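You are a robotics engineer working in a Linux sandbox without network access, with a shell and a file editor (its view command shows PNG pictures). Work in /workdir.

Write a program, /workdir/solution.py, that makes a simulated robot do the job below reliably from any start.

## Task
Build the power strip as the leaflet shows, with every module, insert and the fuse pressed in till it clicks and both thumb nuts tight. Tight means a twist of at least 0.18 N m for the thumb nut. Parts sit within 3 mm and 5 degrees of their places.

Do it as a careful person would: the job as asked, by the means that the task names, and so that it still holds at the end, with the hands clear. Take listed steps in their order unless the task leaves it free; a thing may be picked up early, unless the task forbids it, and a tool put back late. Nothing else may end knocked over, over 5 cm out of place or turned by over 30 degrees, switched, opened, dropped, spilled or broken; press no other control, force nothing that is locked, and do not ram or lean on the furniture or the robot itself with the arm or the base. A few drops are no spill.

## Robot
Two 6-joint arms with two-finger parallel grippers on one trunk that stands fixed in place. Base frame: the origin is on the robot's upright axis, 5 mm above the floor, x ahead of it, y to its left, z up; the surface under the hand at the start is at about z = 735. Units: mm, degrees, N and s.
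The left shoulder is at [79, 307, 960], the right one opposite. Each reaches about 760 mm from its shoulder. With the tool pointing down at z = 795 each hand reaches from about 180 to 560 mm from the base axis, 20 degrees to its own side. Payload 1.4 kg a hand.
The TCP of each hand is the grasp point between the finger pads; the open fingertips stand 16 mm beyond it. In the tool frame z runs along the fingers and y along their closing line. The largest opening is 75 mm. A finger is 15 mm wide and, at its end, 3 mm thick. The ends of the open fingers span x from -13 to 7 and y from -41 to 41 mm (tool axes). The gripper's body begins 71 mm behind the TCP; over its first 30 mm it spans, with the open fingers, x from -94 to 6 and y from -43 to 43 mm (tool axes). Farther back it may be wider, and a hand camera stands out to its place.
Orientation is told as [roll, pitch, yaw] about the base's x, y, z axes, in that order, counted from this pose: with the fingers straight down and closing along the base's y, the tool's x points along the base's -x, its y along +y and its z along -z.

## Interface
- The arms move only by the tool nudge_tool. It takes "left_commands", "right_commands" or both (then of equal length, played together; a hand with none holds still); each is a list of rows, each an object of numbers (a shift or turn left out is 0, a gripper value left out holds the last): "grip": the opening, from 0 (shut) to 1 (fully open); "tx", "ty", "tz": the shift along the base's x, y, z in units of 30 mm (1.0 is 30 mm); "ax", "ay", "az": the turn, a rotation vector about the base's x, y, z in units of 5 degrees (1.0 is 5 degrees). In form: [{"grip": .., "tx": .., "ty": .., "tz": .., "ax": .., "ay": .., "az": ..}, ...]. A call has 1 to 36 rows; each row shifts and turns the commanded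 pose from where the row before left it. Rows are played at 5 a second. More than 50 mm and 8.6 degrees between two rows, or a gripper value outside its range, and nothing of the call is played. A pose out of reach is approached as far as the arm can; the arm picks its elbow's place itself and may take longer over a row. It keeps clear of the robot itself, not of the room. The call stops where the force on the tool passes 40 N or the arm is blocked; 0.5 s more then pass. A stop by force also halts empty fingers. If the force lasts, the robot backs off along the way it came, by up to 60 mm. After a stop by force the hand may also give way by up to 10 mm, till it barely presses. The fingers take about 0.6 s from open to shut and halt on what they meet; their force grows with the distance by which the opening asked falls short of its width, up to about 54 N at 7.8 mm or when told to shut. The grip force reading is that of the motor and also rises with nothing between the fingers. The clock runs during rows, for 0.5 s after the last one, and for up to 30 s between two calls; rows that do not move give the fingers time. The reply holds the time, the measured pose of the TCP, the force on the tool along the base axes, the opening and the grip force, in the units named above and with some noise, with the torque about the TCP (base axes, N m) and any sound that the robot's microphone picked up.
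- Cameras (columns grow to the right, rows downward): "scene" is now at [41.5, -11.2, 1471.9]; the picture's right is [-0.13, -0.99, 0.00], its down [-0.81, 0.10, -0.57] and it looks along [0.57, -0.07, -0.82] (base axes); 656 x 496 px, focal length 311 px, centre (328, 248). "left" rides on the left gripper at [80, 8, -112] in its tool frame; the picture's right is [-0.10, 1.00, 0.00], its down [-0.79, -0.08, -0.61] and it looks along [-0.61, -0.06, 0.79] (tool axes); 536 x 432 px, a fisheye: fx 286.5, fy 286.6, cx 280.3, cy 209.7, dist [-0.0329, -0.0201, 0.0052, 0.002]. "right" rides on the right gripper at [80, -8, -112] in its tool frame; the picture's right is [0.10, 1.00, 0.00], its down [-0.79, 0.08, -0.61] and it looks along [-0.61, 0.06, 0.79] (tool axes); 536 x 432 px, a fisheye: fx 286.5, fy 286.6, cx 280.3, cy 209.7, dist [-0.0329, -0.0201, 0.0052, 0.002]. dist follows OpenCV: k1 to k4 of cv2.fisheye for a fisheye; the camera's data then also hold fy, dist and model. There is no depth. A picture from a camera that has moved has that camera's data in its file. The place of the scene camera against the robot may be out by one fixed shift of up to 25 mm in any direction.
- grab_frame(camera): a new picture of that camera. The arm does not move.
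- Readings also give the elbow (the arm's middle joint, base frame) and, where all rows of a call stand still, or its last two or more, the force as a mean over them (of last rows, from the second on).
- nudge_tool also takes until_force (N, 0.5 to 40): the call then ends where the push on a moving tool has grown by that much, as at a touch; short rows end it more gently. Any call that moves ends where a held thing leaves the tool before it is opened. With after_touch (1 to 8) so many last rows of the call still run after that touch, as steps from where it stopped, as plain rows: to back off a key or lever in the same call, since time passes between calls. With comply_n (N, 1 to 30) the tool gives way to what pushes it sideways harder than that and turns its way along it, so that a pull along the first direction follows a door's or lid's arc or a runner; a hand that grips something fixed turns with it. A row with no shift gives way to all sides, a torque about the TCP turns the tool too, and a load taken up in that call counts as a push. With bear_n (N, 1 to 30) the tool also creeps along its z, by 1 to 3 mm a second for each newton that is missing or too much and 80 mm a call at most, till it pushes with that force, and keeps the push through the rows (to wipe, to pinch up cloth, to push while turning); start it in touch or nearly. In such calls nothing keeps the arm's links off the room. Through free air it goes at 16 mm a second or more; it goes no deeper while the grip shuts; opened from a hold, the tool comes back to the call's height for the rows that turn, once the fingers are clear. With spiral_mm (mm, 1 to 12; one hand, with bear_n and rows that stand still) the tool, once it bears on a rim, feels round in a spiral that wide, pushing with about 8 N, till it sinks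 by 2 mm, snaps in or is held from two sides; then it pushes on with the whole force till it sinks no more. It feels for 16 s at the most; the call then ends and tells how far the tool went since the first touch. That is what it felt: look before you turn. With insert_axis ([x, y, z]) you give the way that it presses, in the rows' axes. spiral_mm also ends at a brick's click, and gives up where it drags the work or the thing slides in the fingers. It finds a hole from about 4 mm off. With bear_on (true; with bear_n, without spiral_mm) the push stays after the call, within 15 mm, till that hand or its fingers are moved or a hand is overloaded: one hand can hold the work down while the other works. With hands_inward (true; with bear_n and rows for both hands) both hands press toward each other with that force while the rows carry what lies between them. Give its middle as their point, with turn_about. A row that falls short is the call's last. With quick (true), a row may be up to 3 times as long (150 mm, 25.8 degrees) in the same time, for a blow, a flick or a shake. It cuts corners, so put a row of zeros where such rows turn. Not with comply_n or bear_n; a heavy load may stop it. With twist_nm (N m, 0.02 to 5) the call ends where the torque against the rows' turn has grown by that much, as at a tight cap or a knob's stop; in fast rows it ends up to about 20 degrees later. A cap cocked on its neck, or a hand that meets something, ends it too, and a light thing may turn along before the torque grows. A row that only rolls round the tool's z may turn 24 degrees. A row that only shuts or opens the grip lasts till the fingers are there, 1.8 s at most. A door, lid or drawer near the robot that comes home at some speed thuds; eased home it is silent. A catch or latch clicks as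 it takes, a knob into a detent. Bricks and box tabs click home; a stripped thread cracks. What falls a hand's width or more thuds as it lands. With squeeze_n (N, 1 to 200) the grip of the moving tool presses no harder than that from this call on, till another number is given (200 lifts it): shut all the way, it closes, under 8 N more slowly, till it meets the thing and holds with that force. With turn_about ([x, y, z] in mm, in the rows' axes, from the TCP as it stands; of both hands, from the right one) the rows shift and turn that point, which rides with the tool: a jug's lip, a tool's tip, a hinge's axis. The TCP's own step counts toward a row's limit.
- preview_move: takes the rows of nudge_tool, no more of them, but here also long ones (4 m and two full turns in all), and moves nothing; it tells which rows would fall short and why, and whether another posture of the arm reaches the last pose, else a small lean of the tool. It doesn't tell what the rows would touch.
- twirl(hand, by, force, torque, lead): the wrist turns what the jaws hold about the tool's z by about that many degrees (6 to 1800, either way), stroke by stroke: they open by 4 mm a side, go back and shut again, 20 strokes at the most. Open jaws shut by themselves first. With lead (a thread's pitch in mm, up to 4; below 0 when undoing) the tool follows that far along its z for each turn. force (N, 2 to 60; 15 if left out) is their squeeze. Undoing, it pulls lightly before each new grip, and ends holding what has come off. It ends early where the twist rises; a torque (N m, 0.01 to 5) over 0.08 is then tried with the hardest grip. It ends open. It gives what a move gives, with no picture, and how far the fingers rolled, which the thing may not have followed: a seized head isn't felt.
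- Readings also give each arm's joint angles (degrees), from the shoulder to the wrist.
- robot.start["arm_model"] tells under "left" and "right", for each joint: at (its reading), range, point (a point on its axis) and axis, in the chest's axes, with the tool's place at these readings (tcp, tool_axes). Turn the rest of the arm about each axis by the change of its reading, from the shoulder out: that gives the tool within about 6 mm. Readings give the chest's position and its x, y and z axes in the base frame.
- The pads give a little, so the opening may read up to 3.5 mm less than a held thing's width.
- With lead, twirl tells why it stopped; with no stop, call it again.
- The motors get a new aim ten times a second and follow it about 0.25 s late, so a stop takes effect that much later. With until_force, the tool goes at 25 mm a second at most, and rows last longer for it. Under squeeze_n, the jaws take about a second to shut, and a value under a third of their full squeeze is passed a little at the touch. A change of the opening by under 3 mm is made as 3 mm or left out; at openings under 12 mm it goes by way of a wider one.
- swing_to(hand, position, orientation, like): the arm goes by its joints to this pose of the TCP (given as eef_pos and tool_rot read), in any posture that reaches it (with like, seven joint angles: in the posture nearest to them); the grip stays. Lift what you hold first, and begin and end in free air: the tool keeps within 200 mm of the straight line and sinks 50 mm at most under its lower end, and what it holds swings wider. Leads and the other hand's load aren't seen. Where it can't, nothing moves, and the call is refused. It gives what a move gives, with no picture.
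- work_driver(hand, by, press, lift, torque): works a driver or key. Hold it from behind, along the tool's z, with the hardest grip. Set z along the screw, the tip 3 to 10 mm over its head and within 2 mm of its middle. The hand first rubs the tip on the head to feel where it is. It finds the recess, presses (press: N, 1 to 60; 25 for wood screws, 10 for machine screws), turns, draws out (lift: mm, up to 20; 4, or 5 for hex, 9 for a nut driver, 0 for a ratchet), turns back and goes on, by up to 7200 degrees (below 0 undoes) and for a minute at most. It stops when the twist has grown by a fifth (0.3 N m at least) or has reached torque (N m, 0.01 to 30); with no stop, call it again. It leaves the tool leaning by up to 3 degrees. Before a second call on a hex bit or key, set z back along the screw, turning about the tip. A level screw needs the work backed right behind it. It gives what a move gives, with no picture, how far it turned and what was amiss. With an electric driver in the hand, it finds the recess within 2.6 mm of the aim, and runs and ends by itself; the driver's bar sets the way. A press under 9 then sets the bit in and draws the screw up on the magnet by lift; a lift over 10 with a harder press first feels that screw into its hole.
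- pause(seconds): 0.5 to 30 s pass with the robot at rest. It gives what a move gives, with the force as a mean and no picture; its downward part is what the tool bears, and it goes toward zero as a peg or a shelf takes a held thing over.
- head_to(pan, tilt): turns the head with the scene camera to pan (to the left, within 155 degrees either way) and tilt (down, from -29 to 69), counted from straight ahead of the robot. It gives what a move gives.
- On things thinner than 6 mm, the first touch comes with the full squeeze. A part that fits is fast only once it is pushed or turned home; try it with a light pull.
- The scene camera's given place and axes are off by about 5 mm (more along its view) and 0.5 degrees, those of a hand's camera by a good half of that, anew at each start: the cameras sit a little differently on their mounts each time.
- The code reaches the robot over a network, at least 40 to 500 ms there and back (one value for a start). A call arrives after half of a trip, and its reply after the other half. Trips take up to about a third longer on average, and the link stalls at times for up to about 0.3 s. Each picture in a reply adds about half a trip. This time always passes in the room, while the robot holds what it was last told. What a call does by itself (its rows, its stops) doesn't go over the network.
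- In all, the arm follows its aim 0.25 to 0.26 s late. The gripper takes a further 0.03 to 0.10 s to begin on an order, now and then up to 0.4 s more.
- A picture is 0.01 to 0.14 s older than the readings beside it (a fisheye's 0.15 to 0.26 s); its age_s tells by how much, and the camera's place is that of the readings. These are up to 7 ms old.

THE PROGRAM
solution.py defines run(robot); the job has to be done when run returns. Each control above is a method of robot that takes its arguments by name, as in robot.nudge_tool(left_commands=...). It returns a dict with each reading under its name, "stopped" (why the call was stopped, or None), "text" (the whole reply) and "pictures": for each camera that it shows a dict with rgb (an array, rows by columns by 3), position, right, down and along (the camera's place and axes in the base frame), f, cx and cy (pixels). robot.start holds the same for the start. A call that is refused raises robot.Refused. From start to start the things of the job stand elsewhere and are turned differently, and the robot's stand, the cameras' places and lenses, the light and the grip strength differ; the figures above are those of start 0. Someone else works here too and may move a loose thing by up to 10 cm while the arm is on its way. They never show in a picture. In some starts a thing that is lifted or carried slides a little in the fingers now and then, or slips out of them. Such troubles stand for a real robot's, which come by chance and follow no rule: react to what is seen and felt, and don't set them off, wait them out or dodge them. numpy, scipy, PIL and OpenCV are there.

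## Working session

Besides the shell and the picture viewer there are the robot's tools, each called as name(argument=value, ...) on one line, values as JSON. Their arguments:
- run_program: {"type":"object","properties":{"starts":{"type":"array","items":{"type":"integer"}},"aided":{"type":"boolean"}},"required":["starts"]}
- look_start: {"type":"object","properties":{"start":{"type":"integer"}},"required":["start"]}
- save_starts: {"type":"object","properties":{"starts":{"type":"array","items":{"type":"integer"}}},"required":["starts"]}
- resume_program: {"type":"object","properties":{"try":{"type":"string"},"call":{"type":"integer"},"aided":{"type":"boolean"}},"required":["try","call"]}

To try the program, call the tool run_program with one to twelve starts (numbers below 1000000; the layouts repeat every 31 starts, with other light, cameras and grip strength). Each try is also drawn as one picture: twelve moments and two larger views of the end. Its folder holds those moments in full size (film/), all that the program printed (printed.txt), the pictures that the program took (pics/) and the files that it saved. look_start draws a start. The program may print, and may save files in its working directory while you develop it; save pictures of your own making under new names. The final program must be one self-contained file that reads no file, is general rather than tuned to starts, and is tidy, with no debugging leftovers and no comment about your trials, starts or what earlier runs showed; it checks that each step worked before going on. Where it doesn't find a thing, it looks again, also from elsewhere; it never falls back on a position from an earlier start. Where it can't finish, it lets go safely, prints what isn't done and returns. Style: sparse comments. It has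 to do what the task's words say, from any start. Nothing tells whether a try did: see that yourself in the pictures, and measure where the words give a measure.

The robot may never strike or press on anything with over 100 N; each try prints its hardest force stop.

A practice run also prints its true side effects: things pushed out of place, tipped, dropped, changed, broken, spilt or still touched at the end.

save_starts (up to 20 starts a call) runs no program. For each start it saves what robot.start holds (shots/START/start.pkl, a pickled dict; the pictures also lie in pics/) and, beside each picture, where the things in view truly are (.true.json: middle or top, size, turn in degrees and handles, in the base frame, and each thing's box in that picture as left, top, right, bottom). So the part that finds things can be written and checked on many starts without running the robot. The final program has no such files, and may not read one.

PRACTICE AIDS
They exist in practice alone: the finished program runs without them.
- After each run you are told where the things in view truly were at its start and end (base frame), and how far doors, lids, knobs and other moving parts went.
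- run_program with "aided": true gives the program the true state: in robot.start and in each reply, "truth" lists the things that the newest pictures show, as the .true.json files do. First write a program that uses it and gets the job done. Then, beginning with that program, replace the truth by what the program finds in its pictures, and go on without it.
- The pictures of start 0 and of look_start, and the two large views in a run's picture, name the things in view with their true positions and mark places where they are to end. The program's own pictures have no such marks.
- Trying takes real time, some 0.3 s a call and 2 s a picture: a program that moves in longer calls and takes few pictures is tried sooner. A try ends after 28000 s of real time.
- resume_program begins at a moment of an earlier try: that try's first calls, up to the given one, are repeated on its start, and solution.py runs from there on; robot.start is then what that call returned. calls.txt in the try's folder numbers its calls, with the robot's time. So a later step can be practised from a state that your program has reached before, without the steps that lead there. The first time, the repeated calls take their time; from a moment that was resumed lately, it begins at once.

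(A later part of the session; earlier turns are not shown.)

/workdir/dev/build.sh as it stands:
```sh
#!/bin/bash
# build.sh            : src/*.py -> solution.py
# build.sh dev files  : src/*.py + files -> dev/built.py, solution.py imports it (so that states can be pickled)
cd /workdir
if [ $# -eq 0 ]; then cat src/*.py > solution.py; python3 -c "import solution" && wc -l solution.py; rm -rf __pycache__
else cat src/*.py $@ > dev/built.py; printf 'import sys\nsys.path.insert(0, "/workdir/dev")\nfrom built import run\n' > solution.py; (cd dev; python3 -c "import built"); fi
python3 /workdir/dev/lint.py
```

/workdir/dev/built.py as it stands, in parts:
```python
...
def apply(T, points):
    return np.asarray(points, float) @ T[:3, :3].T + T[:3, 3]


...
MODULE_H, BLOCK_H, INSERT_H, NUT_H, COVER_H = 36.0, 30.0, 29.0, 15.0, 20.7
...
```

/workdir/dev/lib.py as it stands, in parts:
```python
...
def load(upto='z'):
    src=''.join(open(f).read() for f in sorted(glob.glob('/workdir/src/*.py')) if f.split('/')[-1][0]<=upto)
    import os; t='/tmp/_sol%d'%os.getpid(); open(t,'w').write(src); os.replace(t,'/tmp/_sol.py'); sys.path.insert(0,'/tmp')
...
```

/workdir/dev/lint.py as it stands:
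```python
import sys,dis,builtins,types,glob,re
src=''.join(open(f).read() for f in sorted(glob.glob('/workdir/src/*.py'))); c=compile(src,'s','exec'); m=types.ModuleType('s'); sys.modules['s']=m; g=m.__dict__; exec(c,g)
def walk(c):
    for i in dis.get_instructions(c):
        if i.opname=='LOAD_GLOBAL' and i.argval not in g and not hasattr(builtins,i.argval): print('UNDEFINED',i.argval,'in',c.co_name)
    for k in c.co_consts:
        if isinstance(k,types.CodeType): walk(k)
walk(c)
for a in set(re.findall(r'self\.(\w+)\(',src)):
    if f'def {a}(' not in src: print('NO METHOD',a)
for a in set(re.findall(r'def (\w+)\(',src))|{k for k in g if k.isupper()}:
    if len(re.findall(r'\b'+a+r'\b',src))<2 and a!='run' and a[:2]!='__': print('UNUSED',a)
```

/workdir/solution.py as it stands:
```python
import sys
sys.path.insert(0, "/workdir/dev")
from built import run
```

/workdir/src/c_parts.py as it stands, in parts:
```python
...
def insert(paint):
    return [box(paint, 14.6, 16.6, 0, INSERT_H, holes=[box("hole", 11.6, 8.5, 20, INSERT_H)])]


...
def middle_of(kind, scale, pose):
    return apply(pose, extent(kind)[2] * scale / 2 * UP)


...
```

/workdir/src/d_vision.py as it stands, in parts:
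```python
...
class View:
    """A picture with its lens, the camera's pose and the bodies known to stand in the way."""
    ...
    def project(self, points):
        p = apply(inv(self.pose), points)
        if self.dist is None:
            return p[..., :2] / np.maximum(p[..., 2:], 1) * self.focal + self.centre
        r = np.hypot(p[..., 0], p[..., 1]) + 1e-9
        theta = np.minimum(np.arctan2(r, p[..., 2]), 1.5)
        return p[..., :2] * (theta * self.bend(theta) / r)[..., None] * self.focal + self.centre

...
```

```bash
cd /workdir && cat src/k_job.py
```

```text
# ---------------------------------------------------------------- handling

ROUGH, FINE = np.array([1.2, 1.2, 1.3, 2, 2, 2]), np.array([0.5, 0.5, 1.5, 1, 1, 0.8])
GRIPPED = np.array([0.7, 0.3, 0.7, 0.6, 1.2, 0.6])  # how far a part may be off between the fingers


class Handling(Scout):
    """Takes parts up, puts them down and regrasps them."""

    def planner(self, *without):
        return Planner(self.belief, self.arms, self.relief(*without))

    def look(self, arm, *parts):
        """Takes a picture and learns from the channel and these parts; gives the fit of each."""
        view = self.picture(arm)
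        return [self.belief.anchor(view, self.channel)] + [self.belief.verify(view, part) for part in parts]

    def face_channel(self, arm, *parts):
        """Looks at the channel and these parts; gives whether all of them are seen where they should be."""
        fits = self.look(arm, *parts)
        if not fits[0].good:
            raise Trouble("the channel isn't where it should be")
        return all(fit.good for fit in fits)

    def rise(self, arm, height=HOVER, **options):
        self.glide(arm, raised(self.tool(arm), height), rest=4, **options)

    def approach(self, part, arm, hold, gap):
        """Hovers over a tool pose that is given in a loose part's frame; gives that pose after a fresh look."""
        planned = self.belief.pose(part) @ hold
        self.banned.append((arm, planned))
        self.travel(arm, raised(planned, HOVER), gap=gap, rest=4)
        self.confirm(self.picture(arm), part)
        tool = self.belief.pose(part) @ hold
        if np.abs(offset(planned, tool)).max() > 12:
            self.banned.pop()
            raise Trouble(f"the {part.kind} lies otherwise than planned")
        return tool

    def take(self, part, move):
        arm, belief = move.arm, self.belief
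        tool = self.approach(part, arm, move.grasp, move.width + SPARE)
        back = unit(UP - tool[2, 1] * tool[:3, 1])
        self.glide(arm, shift(20 * back) @ tool)
        self.settle(arm, tool, ROUGH, shift(0, 0, 12), 3, back)
        arm.play(gap=0, rest=4)
        if abs(arm.gap + 0.65 - move.width - 1.5 * part.fallen) > 2 + move.skew / 2 + 1.5 * part.fallen:
            if arm.gap < 4:
                self.lose(part)
            raise Trouble(f"the fingers missed the {part.kind}")
        tool, ideal = self.tool(arm), inv(move.grasp)
        error = offset(np.eye(4), inv(tool) @ belief.pose(part) @ move.grasp) * [1, 0, 1, 0, 1, 0]
        belief.put(part, arm, tool @ moved(np.eye(4), error) @ ideal, GRIPPED * (1 + move.skew / 3))
        if not self.lift(part, HOVER + 15):
            raise Trouble(f"the {part.kind} is stuck in the channel")

    def lift(self, part, height):
        """Raises a held part and gives whether it has come free. If the channel comes up with it, it is left there."""
        arm, tool = part.carrier, self.tool(part.carrier)
        if (np.abs(inv(self.belief.pose(self.channel)) @ self.belief.pose(part))[:2, 3] < [190, 10]).all():
            self.rise(arm, 25)
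            if arm.force[2] < -5.5 or arm.force[2] < -3 and not self.look(arm)[0].good:
                self.glide(arm, tool)
                self.let_go(part, 7, self.channel)
                return False
        self.glide(arm, raised(tool, height), rest=4)
        return True

    def carry(self, part, pose, tolerances, back=UP):
        arm, tool = part.carrier, pose @ inv(part.local)
        self.glide(arm, shift(20 * back) @ tool)
        self.settle(arm, tool, tolerances, part.local, 2, back)

    def let_go(self, part, spare, onto=None):
        arm = part.carrier
        arm.relax()
        self.belief.put(part, onto, self.belief.pose(part), [1, 1, 1.5, 1.5, 1.5, 2])
        arm.play(gap=arm.gap + spare, rest=3)
        self.rise(arm)

    def put_down(self, part, pose):
        arm = part.carrier
        self.travel(arm, raised(pose, HOVER) @ inv(part.local), rest=4)
        self.look(arm, part)
        self.carry(part, raised(pose, 5), ROUGH * [3, 3, 2, 1, 1, 1])
        if self.belief.pose(part)[2, 3] > pose[2, 3] + 11 and not part.fallen:
            self.ground[norm(GRID[..., :2] - pose[:2, 3], axis=-1) < 25] = Relief.CLUTTER
            part.fallen = True      # it may as well have toppled between the fingers
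            raise Trouble(f"something is in the way of the {part.kind}")
        self.glide(arm, raised(pose, -2) @ inv(part.local), 2)
        self.let_go(part, SPARE)
        self.belief.put(part, None, shift(*self.belief.pose(part)[:2, 3] - pose[:2, 3], 0) @ pose, LYING)
        if part.fallen:     # lying in the open, it is best made out afresh
            self.lose(part)
        else:
            self.confirm(self.picture(arm), part)

    def fetch(self, kind, goals, force):
        """Gets a part of this kind into a hand, held so that it can go to a goal; gives the part and that goal."""
        for _ in range(8):
            while len(self.known(kind)) < KIT[kind]:
                self.seek(kind, [])
            loose = [part for part in self.known(kind) if not part.carrier]
            loose = [part for part in loose if norm((self.belief.pose(part) - goals[0][0])[:2, 3]) < 70] or loose
            for part in loose:
                self.inspect(part)
            plans = [(self.planner(part).first_move(part, goals, force, self.banned), part) for part in loose]
            move, part = min(plans, key=lambda plan: plan[0].cost)
            doubtful = self.clutter(self.belief.pose(part)[:3, 3], extent(kind).max() / 2 + 28)
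            if move.cost < np.inf:
                self.take(part, move)
                if move.final:
                    return part, move.target
                self.put_down(part, move.target)
            elif doubtful.any():    # that may well be the part itself or its shadow
                self.ground[doubtful] = Relief.VOID
            else:
                self.draw_near(part)
        raise Trouble(f"the {kind} can't be turned the right way")

    def easiest(self, planner, tools, width, force, extra):
        """The cost, arm and tool pose of the best of some tool poses."""
        costs = np.array([planner.effort(arm, tools, width, force) for arm in self.arms]) + extra
        for arm, tool in self.banned:
            costs[self.arms.index(arm)] += 2 * alike(tools, tool)
        return costs.min(), self.arms[costs.min(1).argmin()], tools[costs.min(0).argmin()]

    def fingertips(self, planner, point, force):
        """The best way to set shut fingertips on a point."""
        leans = [turn(1, tilt) @ DOWN @ turn(2, roll) for tilt in range(0, 76, 8) for roll in (0, 90, 180, 270)]
        tools = (shift(point) @ YAWS[:, None] @ leans).reshape(-1, 4, 4)
        lowest = np.clip(-40 * tools[:, 2, :2], [-6, -2.5], [7, 2.5])
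        tools = tools @ shift(-np.c_[lowest, np.full(len(tools), 16)])
        return self.easiest(planner, tools, -SPARE, force, 4 * (1 + tools[:, 2, 2]))

    def draw_channel(self):
        """Pulls the channel nearer by a stud if its bays lie at the edge of reach; gives whether it has."""
        belief, channel = self.belief, self.channel
        riders = [part for part in belief.parts if part.carrier is channel]
        stud, pull = self.planner(channel, *riders).best_pull(belief.pose(channel))
        holds = (shift(stud, 0, 34) @ YAWS[:, None] @ turn(1, range(-64, 65, 8)) @ DOWN @ shift(0, 0, -9)).reshape(-1, 4, 4)
        cost, arm, tool = self.easiest(self.planner(), belief.pose(channel) @ holds, 16, 0, 0)
        if not pull or cost == np.inf:
            return False
        hold = inv(belief.pose(channel)) @ tool
        self.banned.append((arm, tool))
        self.travel(arm, raised(tool, HOVER), gap=32, rest=4)
        self.face_channel(arm)
        start = belief.pose(channel)
        self.glide(arm, raised(start @ hold, 20))
        self.settle(arm, start @ hold, 2 * ROUGH, shift(0, 0, 12), 2)
        arm.play(gap=0, rest=4)
        if not 3 < arm.gap < 8:
            raise Trouble("the fingers missed the stud")
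        tool, way = self.tool(arm), unit((swung(start, stud, pull) - start)[:3, 3])
        for lead in range(10, pull + 50, 10):
            self.bear(arm, [shift(lead * way) @ tool], 12 * UP, way)
            come = (self.tool(arm) - tool)[:3, 3] @ way
            if come > pull - 5:
                break
        belief.put(channel, None, swung(start, stud, come), 2 * LYING)
        arm.relax()
        arm.play(gap=32, rest=3)
        self.rise(arm)
        self.face_channel(arm)
        return True

    def draw_near(self, part):
        """Slides a part that can't be grasped into easier reach, with shut fingertips over its far edge or on its top."""
        belief, relief = self.belief, self.relief(part)
        middle, steps = middle_of(part.kind, belief.scale, belief.pose(part)), np.arange(0, 81, 10)[:, None]

        def worth(way):
            cells, end = relief.cell(middle + steps[2:] * way * 1.3), middle + steps[-1] * way
            height = relief.maps[cells][-1, 0] - belief.table
            astray = Relief.VOID <= height < 0 or height > 60   # near the table's edge or behind a board
            return min(relief.room[cells].min(), 40) - np.hypot(end[0] - 400, abs(end[1]) - 220) / 2 - 50 * astray

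        way = max(YAWS[:, :3, 0], key=worth)
        corners = apply(belief.pose(part), belief.body(part).corners()) - middle
        top, planner = middle + corners[:, 2].max() * UP, self.planner(part)
        rear = (corners @ way).min() * way * (part.kind != "cover")     # the cover is hooked inside its frame
        hooking = self.fingertips(planner, top + rear - 8 * way - 7 * UP, 0)
        dragging = self.fingertips(planner, top + 0.6 * rear * (part.kind not in MODULES) + 4 * UP, 0)    # small parts roll
        (cost, arm, tool), force = (hooking, 0) if hooking[0] < dragging[0] + 5 else (dragging, 4)
        if cost == np.inf:
            belief.mirages.append(middle)
            self.lose(part)
            raise Trouble(f"no hand can reach the {part.kind}")
        tool = self.approach(part, arm, inv(belief.pose(part)) @ tool, PEEP)
        self.glide(arm, raised(tool, 16), gap=0)
        self.settle(arm, tool, 2 * ROUGH, shift(0, 0, 16), 2)
        self.lose(part)
        self.traces[part.kind] += 60 * way
        for tools in ([tool], shift(steps * way) @ tool):
            self.bear(arm, tools, 16 * UP, -force * UP)
        arm.relax()
        self.rise(arm)

    def recover(self):
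        """Gets the hands empty and clear after a trouble."""
        for arm in set(self.arms) - self.parked:
            part = self.load(arm)
            if part and arm.gap < 4:
                self.lose(part)
            arm.relax()
            arm.play(gap=0 if self.load(arm) or arm.gap < 4 else arm.gap + 6, rest=3, squeeze_n=200)
            if self.load(arm):
                self.lift(part, HOVER)
            else:
                self.rise(arm)
        if self.channel in self.belief.parts:
            self.check_channel()
        for part in filter(None, map(self.load, self.arms)):
            planner, arm = self.planner(part), part.carrier
            stages, costs = planner.stages(part.kind, rests(part.kind, self.belief.scale))
            costs = np.minimum(costs, 20) + np.minimum(planner.effort(arm, stages @ inv(part.local), arm.gap), 60)
            costs += (3 if part.kind == "fuse" else 12) * (1 - stages[:, 2, 2]) ** 2
            self.put_down(part, stages[costs.argmin()])


# ---------------------------------------------------------------- the job

SEATED = np.array([0.5, 0.4, 1.2, 0.4, 0.4, 0.4])   # how far a part may be off in its seat
WIGGLE = np.array([(0, 0, 0), (1, 0, 1), (-1, 0, -1), (0, 1, 0), (0, -1, 0), (0, 0, 0)])     # along x and y, about z
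NUT_TWIST = 0.3     # N m, well over what counts as tight, as the reading is rough


@dataclass(eq=False)
class Seat:
    """A part's place on the channel. The other heights count from there."""
    kind: str
    x: float
    z: float
    rim: float          # where the part first meets a rim
    inside: float       # where it has surely entered
    drops: tuple        # where the fingers may leave it
    push: float         # the force with which it is put in
    slant: float = 0.0  # it comes in at this slant along the channel, to keep off its neighbour
    part: Part = None
    begun: bool = False
    done: bool = False
    twists: tuple = ()  # what the twist read while a nut ran freely
    turns: float = 0.0
    snags: int = 0      # how often the fingers have landed on something instead of round the nut
    snug: bool = False


def leaflet_steps():
    return ([Seat(kind, (bay - 2.5) * BAY, FLOOR, WALL_TOP - FLOOR, 7.3, (0,), 10, 0.27 * (bay > 0))
             for bay, kind in enumerate(MODULES)]
            + [Seat("end block", side * STUD_X, FLOOR, STUD_TOP - FLOOR, 7, (0, 24), 3) for side in (-1, 1)]
            + [Seat("fuse", -2.5 * BAY, FLOOR + 16, 20, 12, (9,), 7)]
            + [Seat(kind, 2.5 * BAY + side * POCKET_X, FLOOR + 20, 16, 8, (6,), 5) for kind, side in zip(INSERTS, (-1, 1))]
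            + [Seat("cover", 0, 20.5, 22.6, 8, (0,), 5)]
            + [Seat("nut", side * STUD_X, 41.2, 14.4, 9.5, (6,), 4) for side in (-1, 1)])


class Assembly(Handling):
    """Carries out the leaflet's steps."""

    def __init__(self, robot):
        super().__init__(robot)
        self.seats = leaflet_steps()

    def build(self):
        self.survey()
        for seat in self.seats:
            self.persist(self.install, seat)
        self.persist(self.tighten, self.seats[-2])   # drawing down the second nut can ease the first

    def withdraw(self):
        """Ends with both hands empty and out of the way."""
        for attempt in range(3):
            with contextlib.suppress(Trouble):
                if attempt or not all(seat.done for seat in self.seats):
                    self.recover()
                for arm in self.arms:
                    self.park(arm)
                return

    def persist(self, step, seat, attempts=16):
        self.banned, self.belief.mirages, seat.done = [], [], False
        self.listen()
        for arm in self.arms:
            arm.berth = BERTH
        for left in reversed(range(attempts)):
            try:
                if left < attempts - 1:
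                    self.recover()
                step(seat)
                seat.done = True
                return
            except Trouble as trouble:
                print(f"{seat.kind}: {trouble}")
                if not left:
                    raise

    def install(self, seat):
        if not self.occupant(seat):
            astray = seat.begun or seat.kind in self.fallen     # the part may lie loose on the channel
            if seat.kind in MODULES and not astray and self.draw_channel():
                self.draw_channel()
            self.insert(seat)
        seat.part = self.occupant(seat)
        if not seat.turns:
            self.admit(seat)
        if seat.kind == "nut":
            self.tighten(seat)
        elif (seat.kind in MODULES or self.hosts(seat)) and not self.clicked():
            self.poke(seat)

    def occupant(self, seat):
        """The part that has been left on the channel for a seat, if any."""
        taken = [other.part for other in self.seats if other is not seat]
        return next((part for part in self.known(seat.kind) if part.carrier is self.channel and part not in taken), None)

    def hosts(self, seat):
        """The seats of the module that a fuse or an insert goes into: one or none."""
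        return [other for other in self.seats[:6] if other.z < seat.z and abs(other.x - seat.x) < BAY / 3]

    def home(self, seat, like=None):
        """The pose of a part that is home in its seat, turned the way that is most like another pose."""
        base, place = self.channel, np.array([seat.x, 0, seat.z])
        for host in self.hosts(seat):
            base, place = host.part, place - [host.x, 0, host.z]
        poses = self.belief.pose(base) @ shift(place * self.belief.scale) @ twins(seat.kind)
        return poses[0 if like is None else (poses[:, :3, 0] @ like[:3, 0]).argmax()]

    def height(self, part, goal):
        return self.belief.pose(part)[2, 3] - goal[2, 3]

    def sideways(self, seat):
        return self.belief.pose(self.channel)[:3, 0] * seat.slant

    def over(self, seat, goal, height):
        """The pose of a part that is so high on its way in."""
        return shift(self.sideways(seat) * max(height - seat.rim, 0)) @ raised(goal, height)

    def lower(self, seat, part, goal, depth):
        """Goes down, from the rim on in short steps, till the held part is stopped or is less than so high."""
        heights = np.arange(seat.rim * self.belief.scale + 17, depth - 11, -4)
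        aims = self.run_up(part.carrier, [self.over(seat, goal, height) @ inv(part.local) for height in heights])
        for leg, height in zip(np.split(aims, range(10, len(aims), 2)), heights[6::2]):
            part.carrier.play(leg)
            if not depth < self.height(part, goal) < height + 4:
                break

    def press(self, part, goal, force, wiggle=WIGGLE[:1]):
        tools = raised(goal, self.height(part, goal)) @ turn(2, 3 * wiggle[:, 2]) @ inv(part.local)
        self.bear(part.carrier, tools, part.local[:3, 3], force * (0.45 * wiggle[:, :2] @ goal[:3, :2].T - UP))

    def press_home(self, part, goal, forces):
        """Presses harder and harder till there is a click; gives whether there was one."""
        with contextlib.suppress(Trouble):
            for force in forces:
                if self.clicked() or norm(part.carrier.force) > forces[-1]:
                    break
                self.press(part, goal, force)
            part.carrier.relax()
        return self.clicked()

    def aim_at(self, seat, arm, *parts):
        """Looks at a seat from where the hand is, and at these parts."""
        return self.face_channel(arm, *(host.part for host in self.hosts(seat)), *parts)

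    def insert(self, seat):
        """Fetches a part and leaves it in its seat; a module is pressed home while it is held."""
        scale, module = self.belief.scale, seat in self.seats[:6]
        goals = [(raised(self.home(seat), drop * scale), 8 * rank) for rank, drop in enumerate(seat.drops)]
        part, target = self.fetch(seat.kind, goals, MOST_FORCE if module else seat.push)
        arm, rim, drop = part.carrier, seat.rim * scale, target[2, 3] - self.home(seat)[2, 3]
        self.travel(arm, self.over(seat, self.home(seat, target), rim + 50) @ inv(part.local), rest=4)
        seen = self.aim_at(seat, arm, part)
        self.listen()
        seat.begun = True
        for effort in range(4):
            self.carry(part, self.over(seat, self.home(seat, target), rim + 22), FINE, UP + self.sideways(seat))
            seen |= self.aim_at(seat, arm, part)
            if seat.kind == "cover" and not seen:   # it tips in the fingers, so its going in can't be told by feel alone
                raise Trouble("the cover isn't held as planned")
            goal = self.home(seat, target)
            if self.enter(seat, part, goal, max(seat.inside * scale * (1 + effort / 15), drop * 1.125), effort):
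                if module:
                    self.press_home(part, goal, np.arange(13, MOST_FORCE + 1, 3))
                elif self.height(part, goal) > drop + 4:
                    self.press(part, goal, 3)
                if not module or self.clicked() or self.height(part, goal) < 2.5 + 2 * effort:
                    return self.let_go(part, 7, self.channel)
                if not self.lift(part, rim + 15):
                    return
        raise Trouble(f"the {seat.kind} doesn't find its way in")

    def enter(self, seat, part, goal, inside, effort):
        """Pecks round the goal, with more effort wider and harder, till the held part sinks to the height that counts as inside.

        The spots spread most along the line of sight, as that is where the camera errs."""
        arm, belief = part.carrier, self.belief
        sight = turn(2, bearing((goal - self.tool(arm) @ belief.mounts[arm])[:3, 3]))[:3, :3] * [1.6, 0.75, 0]
        wiggle = WIGGLE if seat.kind in ("end block", "cover", "nut") else WIGGLE[:1]
        for peck in range(6 + 3 * effort):
            spot = shift(sight @ turn(2, 137.5 * peck + 90 * effort)[:3, 0] * (0.4 + 0.1 * effort) * np.sqrt(peck)) @ goal
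            self.lower(seat, part, spot, inside)
            height, before = self.height(part, goal), np.inf
            self.correct(arm, shift(offset(belief.pose(part), self.over(seat, spot, height))[:3]) @ self.tool(arm))
            while inside < height < before - 2.5 and not self.clicked():
                self.press(part, spot, seat.push * (1 + effort / 5), wiggle)
                height, before = self.height(part, goal), height
            if height <= inside and norm((belief.pose(part) - goal)[:2, 3]) < 6 or self.clicked():
                return True
            arm.relax()
            self.glide(arm, self.over(seat, goal, max(height, seat.rim) + 10) @ inv(part.local))
        return False

    def gauge(self, seat, view):
        """How high a part stands over its seat, as far as a view shows it there."""
        belief, part = self.belief, seat.part
        belief.anchor(view, self.channel)
        goal, others = self.home(seat, belief.pose(part)), belief.bodies(part)
        heights = np.arange(0, seat.inside + 11, 2.5)
        fits = [refine(view, belief.body(part).at(raised(goal, height)), stiffness(SEATED), others, (3, 2)) for height in heights]
        belief.put(part, self.channel, raised(goal, heights[np.argmax([fit.merit for fit in fits])]), SEATED)
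        return self.height(part, goal) if belief.measure(view, part, 0.55).good else np.inf

    def admit(self, seat):
        """Makes sure that a part has clicked or is seen far enough in its seat; if not, it counts as loose again."""
        belief, part, proud = self.belief, seat.part, 3 if seat.kind in ("end block", "cover") else seat.rim - 3.5
        height, tried = 0 if self.clicked() else np.inf, []
        for arm in set(self.arms) - self.parked if height else ():
            height, tried = self.gauge(seat, self.picture(arm)), [self.tool(arm)]
        while height > proud and len(tried) < 3:
            top = apply(self.home(seat), [extent(seat.kind) * [0.4, 0, 1]])
            height = self.gauge(seat, self.peer(top, 200, tried, directions=YAWS[:, :3, :3] @ unit([1, 0, -1.3])))
        if height > proud:
            self.unseat(seat)
            raise Trouble(f"the {seat.kind} doesn't sit in its place")
        belief.put(part, self.channel, raised(self.home(seat, belief.pose(part)), height * (height > 3)), SEATED)

    def unseat(self, seat):
        self.belief.put(seat.part, None, self.belief.pose(seat.part), [2, 2, 3, 3, 3, 3])
        seat.part = None

    def poke(self, seat):
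        """Presses a part home with shut fingertips. A module that doesn't click even so has to come out again."""
        top = apply(self.home(seat), extent(seat.kind)[2] * self.belief.scale * UP)
        cost, arm, tool = self.fingertips(self.planner(seat.part), top, MOST_FORCE)
        if cost == np.inf:
            raise Trouble(f"no hand can press the {seat.kind}")
        self.banned.append((arm, tool))
        tips = Part(seat.kind, inv(tool) @ self.home(seat), arm)
        self.travel(arm, raised(tool, HOVER), gap=PEEP, rest=4)
        self.aim_at(seat, arm)
        arm.play(gap=0, rest=2)
        self.lower(seat, tips, self.home(seat), -5)
        if not self.press_home(tips, self.home(seat), np.arange(7, MOST_FORCE + 4, 3)):
            if seat.kind in MODULES:
                self.unseat(seat)
            raise Trouble(f"the {seat.kind} doesn't click")
        self.admit(seat)
        self.rise(arm)

    def stroke(self, seat):
        """The arm and the tool poses, from a nut's seat, of the best clockwise stroke that a hand can give it."""
        planner, width = self.planner(seat.part), extent("nut")[0] * self.belief.scale
        best = 0, None, ()
        for arm, tilt in itertools.product(self.arms, range(-56, 37, 8)):
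            arc = shift(11 * UP) @ turn(2, np.arange(540, 0, -7.5)) @ turn(1, tilt) @ DOWN @ shift(0, 0, BITE - 16)
            worth = 1 / (3 + planner.effort(arm, self.home(seat) @ arc, width - 6))
            clear = (np.abs(arc[:, 0, 1]) < 0.85 - 0.1 * (seat.snags % 3)) | (seat.x < 0)   # open fingers keep off the inserts
            runs, count = ndimage.label(worth > 0.55 * worth.max())
            for run in range(1, count + 1):
                span = np.flatnonzero(runs == run)
                ends = span[clear[span]]
                span = np.arange(ends[0], ends[-1] + 1) if len(ends) > 4 else span[:5]
                best = max(best, (worth[span].sum(), arm, arc[span]), key=lambda way: way[0])
        if len(best[2]) < 4:
            raise Trouble("no hand can turn the nut")
        return best[1:]

    def tighten(self, seat):
        """Runs a nut down with a grip so light that it slips at the end, then twists it tight with a hard one."""
        belief, (arm, arc) = self.belief, self.stroke(seat)
        opening, turns = extent("nut")[0] * belief.scale + 11, (len(arc) - 1) * 7.5 / 360
        self.travel(arm, raised(self.home(seat) @ arc[0], HOVER), gap=opening, rest=4)
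        self.aim_at(seat, arm)
        self.glide(arm, raised(self.home(seat) @ arc[0], 20))
        for count in range(int(12 / turns)):
            tools = self.home(seat) @ arc
            self.settle(arm, tools[0], ROUGH * 1.5, shift(0, 0, 12), 2)
            if norm(((self.tool(arm) - tools[0]) @ shift(0, 0, 12))[:3, 3]) > 7:
                seat.snags += 1
                raise Trouble("the fingers don't get round the nut")
            path, back = (np.array([belief.joints(arm, raised(tool, height)) for tool in tools]) for height in (0, 16))
            tight = self.wring(seat, arm, path) if seat.snug or seat.turns > 9 else self.spin(seat, arm, path)
            seat.turns += turns
            arm.relax()
            arm.play(gap=opening, rest=1, squeeze_n=200)
            belief.put(seat.part, self.channel, raised(self.home(seat), max(0, 6 - seat.turns)), SEATED)
            if tight:
                return self.rise(arm)
            back = back[norm(path - arm.q, axis=1).argmin()::-1]
            arm.follow(np.r_[[arm.q], back[:1], back], rest=1)
            if count % 3 == 2:
                self.aim_at(seat, arm)
        seat.turns, seat.twists, seat.snug = 0, (), False
        raise Trouble("the nut doesn't get tight")

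    def spin(self, seat, arm, path):
        """Gives a nut a whole stroke with a light grip, and notes if it resists or slips. It isn't tight after that."""
        arm.play(gap=0, rest=1, squeeze_n=22)
        seat.snug = bool(seat.twists)
        with contextlib.suppress(Trouble):
            arm.follow(path + strain(arm.side, path, 12 * UP, -3 * UP) * (seat.turns < 1.2))
            seat.snug = len(seat.twists) > 2 and arm.twist > np.median(seat.twists) + 0.1
            seat.twists += (arm.twist,) * (len(seat.twists) < 7)
        return False

    def wring(self, seat, arm, path):
        """Turns a nut on in small steps with a hard grip; gives whether it has got tight."""
        arm.play(gap=0, rest=3)
        twists, lead = [np.median(seat.twists or 0.08)], drag(arm.side, path[0]) * np.sign(path[1] - path[0])
        for aim in np.linspace(path[:-1], path[1:], 3, axis=1)[:, 1:].reshape(-1, 6):
            arm.play([aim + lead], rest=1)
            twists.append(arm.twist)
            seat.snug = np.mean(twists[-2:]) > twists[0] + NUT_TWIST
            if seat.snug:
                break
        return seat.snug


def run(robot):
    job = Assembly(robot)
    try:
        job.build()
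    except Exception as trouble:    # whatever it is, the hands still have to let go
        print(f"Giving up: {trouble}")
    job.withdraw()
    undone = [seat.kind for seat in job.seats if not seat.done]
    print("Not done: " + ", ".join(undone) if undone else "The power strip is built.")
```

```bash
cd /workdir && export OMP_NUM_THREADS=1; cat dev/lib.py | head -20; dev/build.sh dev /dev/null; timeout 500 python3 /tmp/t21.py; cp dev/sol_v2.py solution.py
```

```text
import glob,pickle,sys,time
def load(upto='z'):
    src=''.join(open(f).read() for f in sorted(glob.glob('/workdir/src/*.py')) if f.split('/')[-1][0]<=upto)
    import os; t='/tmp/_sol%d'%os.getpid(); open(t,'w').write(src); os.replace(t,'/tmp/_sol.py'); sys.path.insert(0,'/tmp')
load()
from _sol import *
np.set_printoptions(precision=2,suppress=True,linewidth=160)
def overlay(view,bodies,others=(),z=2,crop=None,text=''):
    im=cv2.resize((255*(view.rgb/255.)**0.7).astype('uint8'),None,fx=z,fy=z,interpolation=cv2.INTER_CUBIC)
    U=[]
    for b in bodies:
        o=Outline(view,b,[x for x in bodies if x is not b]+list(others))
        if len(o.points)==0: continue
        uv,ac,gap,cl=o.match(view,b.pose,2); U.append(uv)
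        for p,g,c in zip(uv,gap/o.slack*.9,cl):
            cv2.circle(im,tuple(np.round(((p+.5)*z-.5)*16).astype(int)),14,(0,255,0) if c>.3 and abs(g)<.9 else (255,0,0),-1,cv2.LINE_AA,4)
    if isinstance(crop,int):
        c=(U[0].min(0)+U[0].max(0))/2 if U else view.centre; h,w=view.rgb.shape[:2]
        x0=int(np.clip(c[0]-crop/2,0,w-crop));y0=int(np.clip(c[1]-crop/2,0,h-crop)); crop=(x0,y0,x0+crop,y0+crop)
    if crop: im=im[int(crop[1]*z):int(crop[1]*z)+int((crop[3]-crop[1])*z),int(crop[0]*z):int(crop[0]*z)+int((crop[2]-crop[0])*z)]
455 [49.7  22.95 44.87  5.3 ] [49.7  22.95 59.37  6.25]
458 [12.62  2.83  9.19  2.86] [12.62  2.83  9.19  2.86]
518 [62.8   8.19 50.15  4.89] [77.8  14.76 50.15  4.89]
521 [66.15 16.97 68.94 14.8 ] [66.15 16.97 78.82 19.11]
308 wrong [14 13] sure [207 231]
[('064_218', 72, 'yellow insert', np.float64(-4.450000000000003), np.float64(-4.450000000000003)), ('064_221', 57, 'blue insert', np.float64(-8.999999999999979), np.float64(-8.999999999999979)), ('071_235', 56, 'blue insert', np.float64(-4.699999999999996), np.float64(-4.699999999999996)), ('071_238', 68, 'yellow insert', np.float64(-6.0), np.float64(-6.0)), ('071_239', 73, 'blue insert', np.float64(-11.0), np.float64(-11.0)), ('071_241', 66, 'yellow insert', np.float64(-4.719999999999999), np.float64(-4.719999999999999)), ('071_244', 64, 'yellow insert', np.float64(-3.9999999999999964), np.float64(-3.9999999999999964)), ('072_248', 58, 'blue insert', np.float64(-4.0), np.float64(-4.0)), ('072_254', 59, 'yellow insert', np.float64(-5.0), np.float64(-5.0)), ('072_274', 66, 'blue insert', np.float64(-6.865000000000009), np.float64(-6.865000000000009)), ('072_274', 388, 'blue insert', np.float64(-9.901106532841482), np.float64(-10.33942418935851)), ('072_274', 401, 'blue insert', np.float64(-15.289294601216135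), np.float64(-20.289294601216135)), ('072_274', 74, 'yellow insert', np.float64(3.0), np.float64(-12.00000095367432))]cat: dev: Is a directory
```

```bash
cd /workdir && export OMP_NUM_THREADS=1 && cat > /tmp/t22.py <<'E'
import sys,re; sys.path.insert(0,'/workdir/dev')
from lib import *
ims=[]
for d,n,kind in (('072_start274',74,'yellow insert'),('072_start274',401,'blue insert'),('072_start274',388,'blue insert')):
    D=pickle.load(open(f'/workdir/runs/{d}/v/{n}.pkl','rb')); k,P,S,pose,tool,others=[x for x in D['ms'] if x[0]==kind][-1]
    D['pic']['rgb']=cv2.imdecode(D['pic']['rgb'],1); v=View(D['pic']); v.pose=pose
    c=v.project(middle_of(kind,S,P)[None])[0].astype(int); top=v.project(apply(P,np.array([[0,0,INSERT_H*S]])))[0]
    im=np.pad(v.rgb,((50,50),(50,50),(0,0)))[c[1]:c[1]+100,c[0]:c[0]+100]
    im=cv2.resize(im,None,fx=4,fy=4,interpolation=cv2.INTER_CUBIC); cv2.circle(im,tuple(((top-c+50)*4).astype(int)),2,(255,0,0),-1); ims.append(im)
from PIL import Image
Image.fromarray(np.hstack(ims)).save('/tmp/a.png')
E
python3 /tmp/t22.py; grep -n "yellow insert" runs/072_start274/log.txt | head -20; dev/build.sh; awk 'length>130' solution.py | wc -l
```

```text
60:     see 74 yellow insert 0.93 32 [-0.2 -0.1 0.2] 
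355:     see 489 yellow insert 0.84 71 [2.5 0.9 1.4] 
356:     see 489 yellow insert 1.00 53 [0.0 -0.2 0.5] 
357:489 take yellow insert left at [196.0 659.2 741.4] w 16.9 lean 30.0 -> 30.0 [327.4 12.8 741.4] stage 23.6
359:     see 492 yellow insert 0.99 63 [0.3 0.4 0.3] 
363:     see 500 yellow insert 1.00 46 [-0.2 0.5 0.0] 
365:     see 507 yellow insert 1.00 64 [-1.4 -2.4 -1.9] 
366:507 take yellow insert right at [325.7 16.5 741.4] w 16.9 lean 54.0 -> -36.0 [410.0 -20.0 733.9] stage 16.2
368:     see 512 yellow insert 0.90 86 [-0.4 -1.1 3.1] 
373:     see 519 yellow insert 0.91 51 [0.0 0.0 -0.0] 
376:     see 526 yellow insert 0.88 53 [-0.1 -1.2 -0.1] 
377:526 take yellow insert left at [408.8 -19.4 734.0] w 16.9 lean 6.0 -> 5.9 [433.1 162.6 766.4] final 6.3
379:     see 530 yellow insert 0.95 72 [0.7 0.2 0.3] 
385:     see 537 yellow insert 0.82 60 [-0.0 0.1 0.0] 
389:     see 541 yellow insert 0.75 54 [-0.0 -0.0 0.0] 
392:     see 547 yellow insert 0.96 48 [-0.0 -0.4 0.2] 
405:== CHECKPOINT 559 yellow insert 2106s cpu 345
2355 solution.py
0Traceback (most recent call last):
    typemode, rawmode, color_modes = _fromarray_typemap[typekey]
                                     ~~~~~~~~~~~~~~~~~~^^^^^^^^^
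KeyError: ((1, 1, 3), '<f4')

The above exception was the direct cause of the following exception:

Traceback (most recent call last):
  File "/tmp/t22.py", line 11, in <module>
    Image.fromarray(np.hstack(ims)).save('/tmp/a.png')
    ~~~~~~~~~~~~~~~^^^^^^^^^^^^^^^^
TypeError: Cannot handle this data type: (1, 1, 3), <f4
```

View /tmp/a.png

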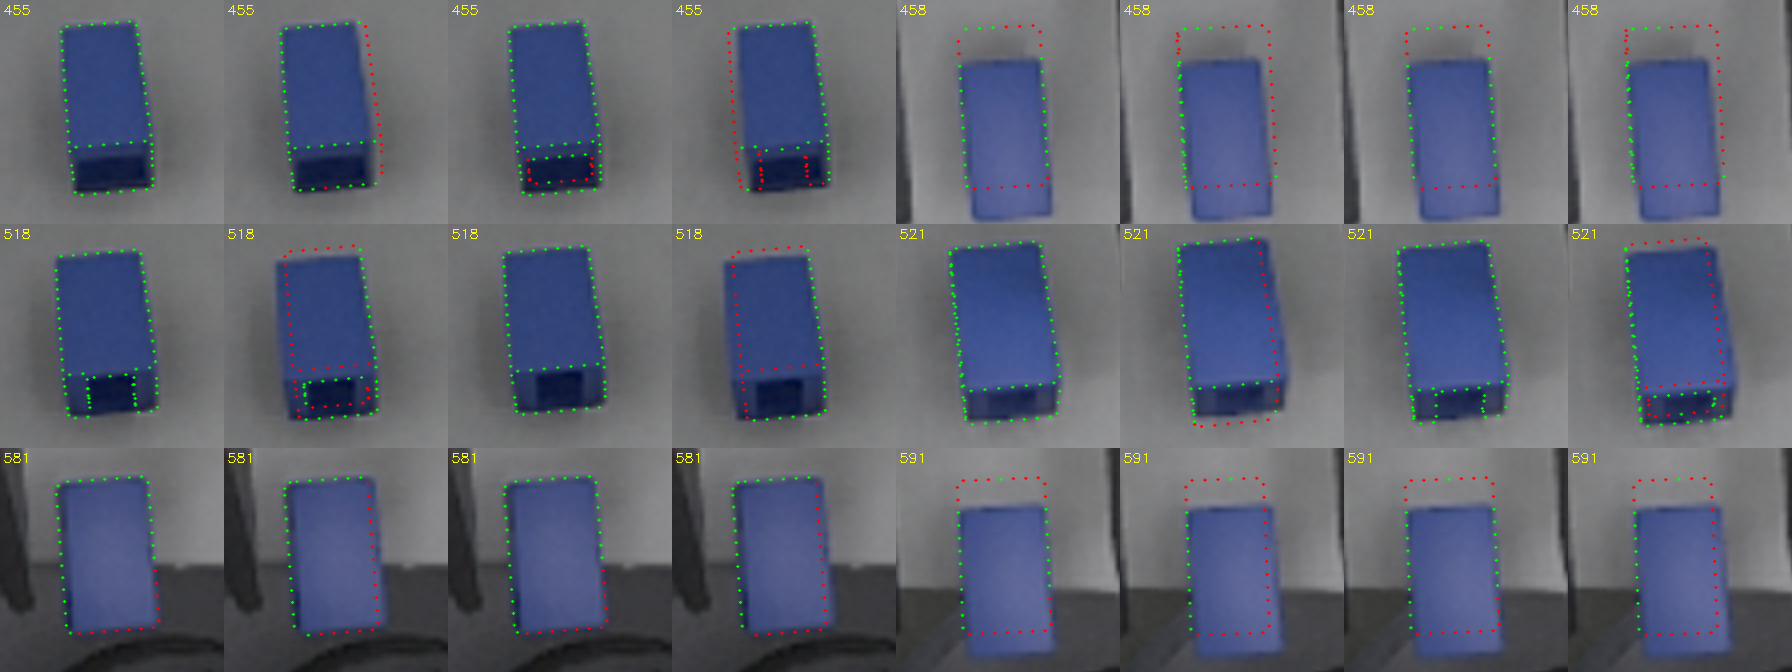

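```bash
cd /workdir && export OMP_NUM_THREADS=1 && sed -i 's/np.hstack(ims))/np.hstack(ims).clip(0,255).astype("uint8"))/' /tmp/t22.py && python3 /tmp/t22.py; cp solution.py dev/sol_v3.py; rm -rf /tmp/src_074; cp -r src /tmp/src_074; sed -n 235,266p src/f_belief.py; sed -n 15,45p src/j_scout.py
```

```text
    def verify(self, view, part):
        """Learns from a part, even if it has slid a little."""
        lying = [(part.slots, LYING), (self.slots[view.arm]["drift"], [0.7, 0.7, 1.5, 0, 0, 0])]
        return self.measure(view, part, 0.62, {view.arm: [(part.slots, SLIDE)], None: lying}.get(part.carrier, ()))

    def review(self, view, part, again=True):
        """Turns a loose part another way round if it then fits better; gives by how much the best way wins."""
        self.orient(view)
        body, others = self.assembly(part)
        facing = body.pose[:3, 2] @ unit(view.eye - body.pose[:3, 3])
        if not part.unsure and facing < 0.3 and (part.kind in MODULES or part.kind in INSERTS and facing > -0.3):
            return 0    # the sides that show look alike
        flat, poses = self.flat(part), lookalikes(part.kind, self.scale, body.pose, part.unsure)

        def laid(pose):
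            return resting(part.kind, self.scale, pose, self.table) if flat else pose

        fits = [refine(view, body.at(laid(pose)), stiffness([3, 3, 1, 0.3, 0.3, 2]), others, (4, 2)) if flat
                else locate(view, body.at(pose), np.diag(2 * LEANING) ** 2, others) for pose in poses]
        for fit in fits if part.kind in INSERTS else ():
            fit.bonus = 50 * gloom(view, fit.pose, self.scale)
        *_, second, best = sorted([Fit(None, 99), *fits], key=lambda fit: fit.merit)
        if best.merit > fits[0].merit + 2 + 0.03 * min(best.expected, 120) and best.share > 0.6:
            self.put(part, None, laid(best.pose), LYING if flat else LEANING / 2)
            self.measure(view, part, 0.6)
            if again:
                return self.review(view, part, False)
        return best.merit - second.merit


        belief.put(Part("leaflet"), None, raised(leaflet, belief.table - leaflet[2, 3]), 3 * LYING)
        belief.measure(search.view, belief.parts[-1], 0.5)
        for arm in self.arms:
            self.calibrate(arm)
        searches = [self.overview()]
        belief.measure(searches[0].view, self.channel, 0.6)
        for kind, count in KIT.items():
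            with contextlib.suppress(Trouble):
                while len(self.known(kind)) < count:
                    self.seek(kind, searches)
        belief.orient(searches[0].view)
        bare, strange, shown = np.any([search.ground() for search in searches], axis=0)
        unfit = ~bare & (strange | ~shown)
        for cover in self.known("cover"):   # what shows in and round it is its shadow
            unfit &= (np.abs(apply(inv(belief.pose(cover)), GRID)) > extent("cover") * belief.scale / 2 + 22)[..., :2].any(-1)
        feet = [apply(body.pose, body.bounds() * np.array([1, 0, 0]))[:, :2] for body in belief.bodies()]
        sides = ConvexHull(np.concatenate(feet)).equations
        among = (GRID[..., :2] @ sides[:, :2].T + sides[:, 2]).max(-1) < 15    # only between the parts is there table for sure
        self.ground[:] = np.where(among & ~opened(unfit, 7), Relief.BARE, Relief.VOID)
        self.ground[opened(unfit & ~opened(unfit, 110), 12)] = Relief.CLUTTER

    def known(self, kind):
        return [part for part in self.belief.parts if part.kind == kind]

    def clutter(self, place, radius):
        """The cells so near a place that are taken to hold something that isn't part of the kit."""
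        return (self.ground == Relief.CLUTTER) & (norm(GRID[..., :2] - place[:2], axis=-1) < radius)

    def overview(self, pan=0):
        for arm in self.arms:
            self.park(arm)
```

View /tmp/a.png

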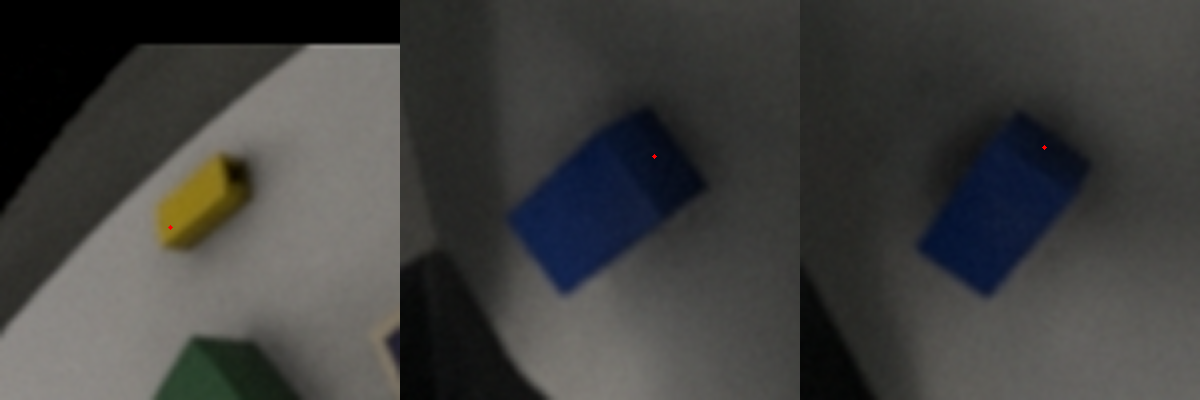

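```bash
cd /workdir && cmp solution.py dev/sol_v3.py && cat src/*.py | cmp - solution.py && echo same && ls runs | tail -3
```

```text
same
073_start279
073_start281
073_start285
```

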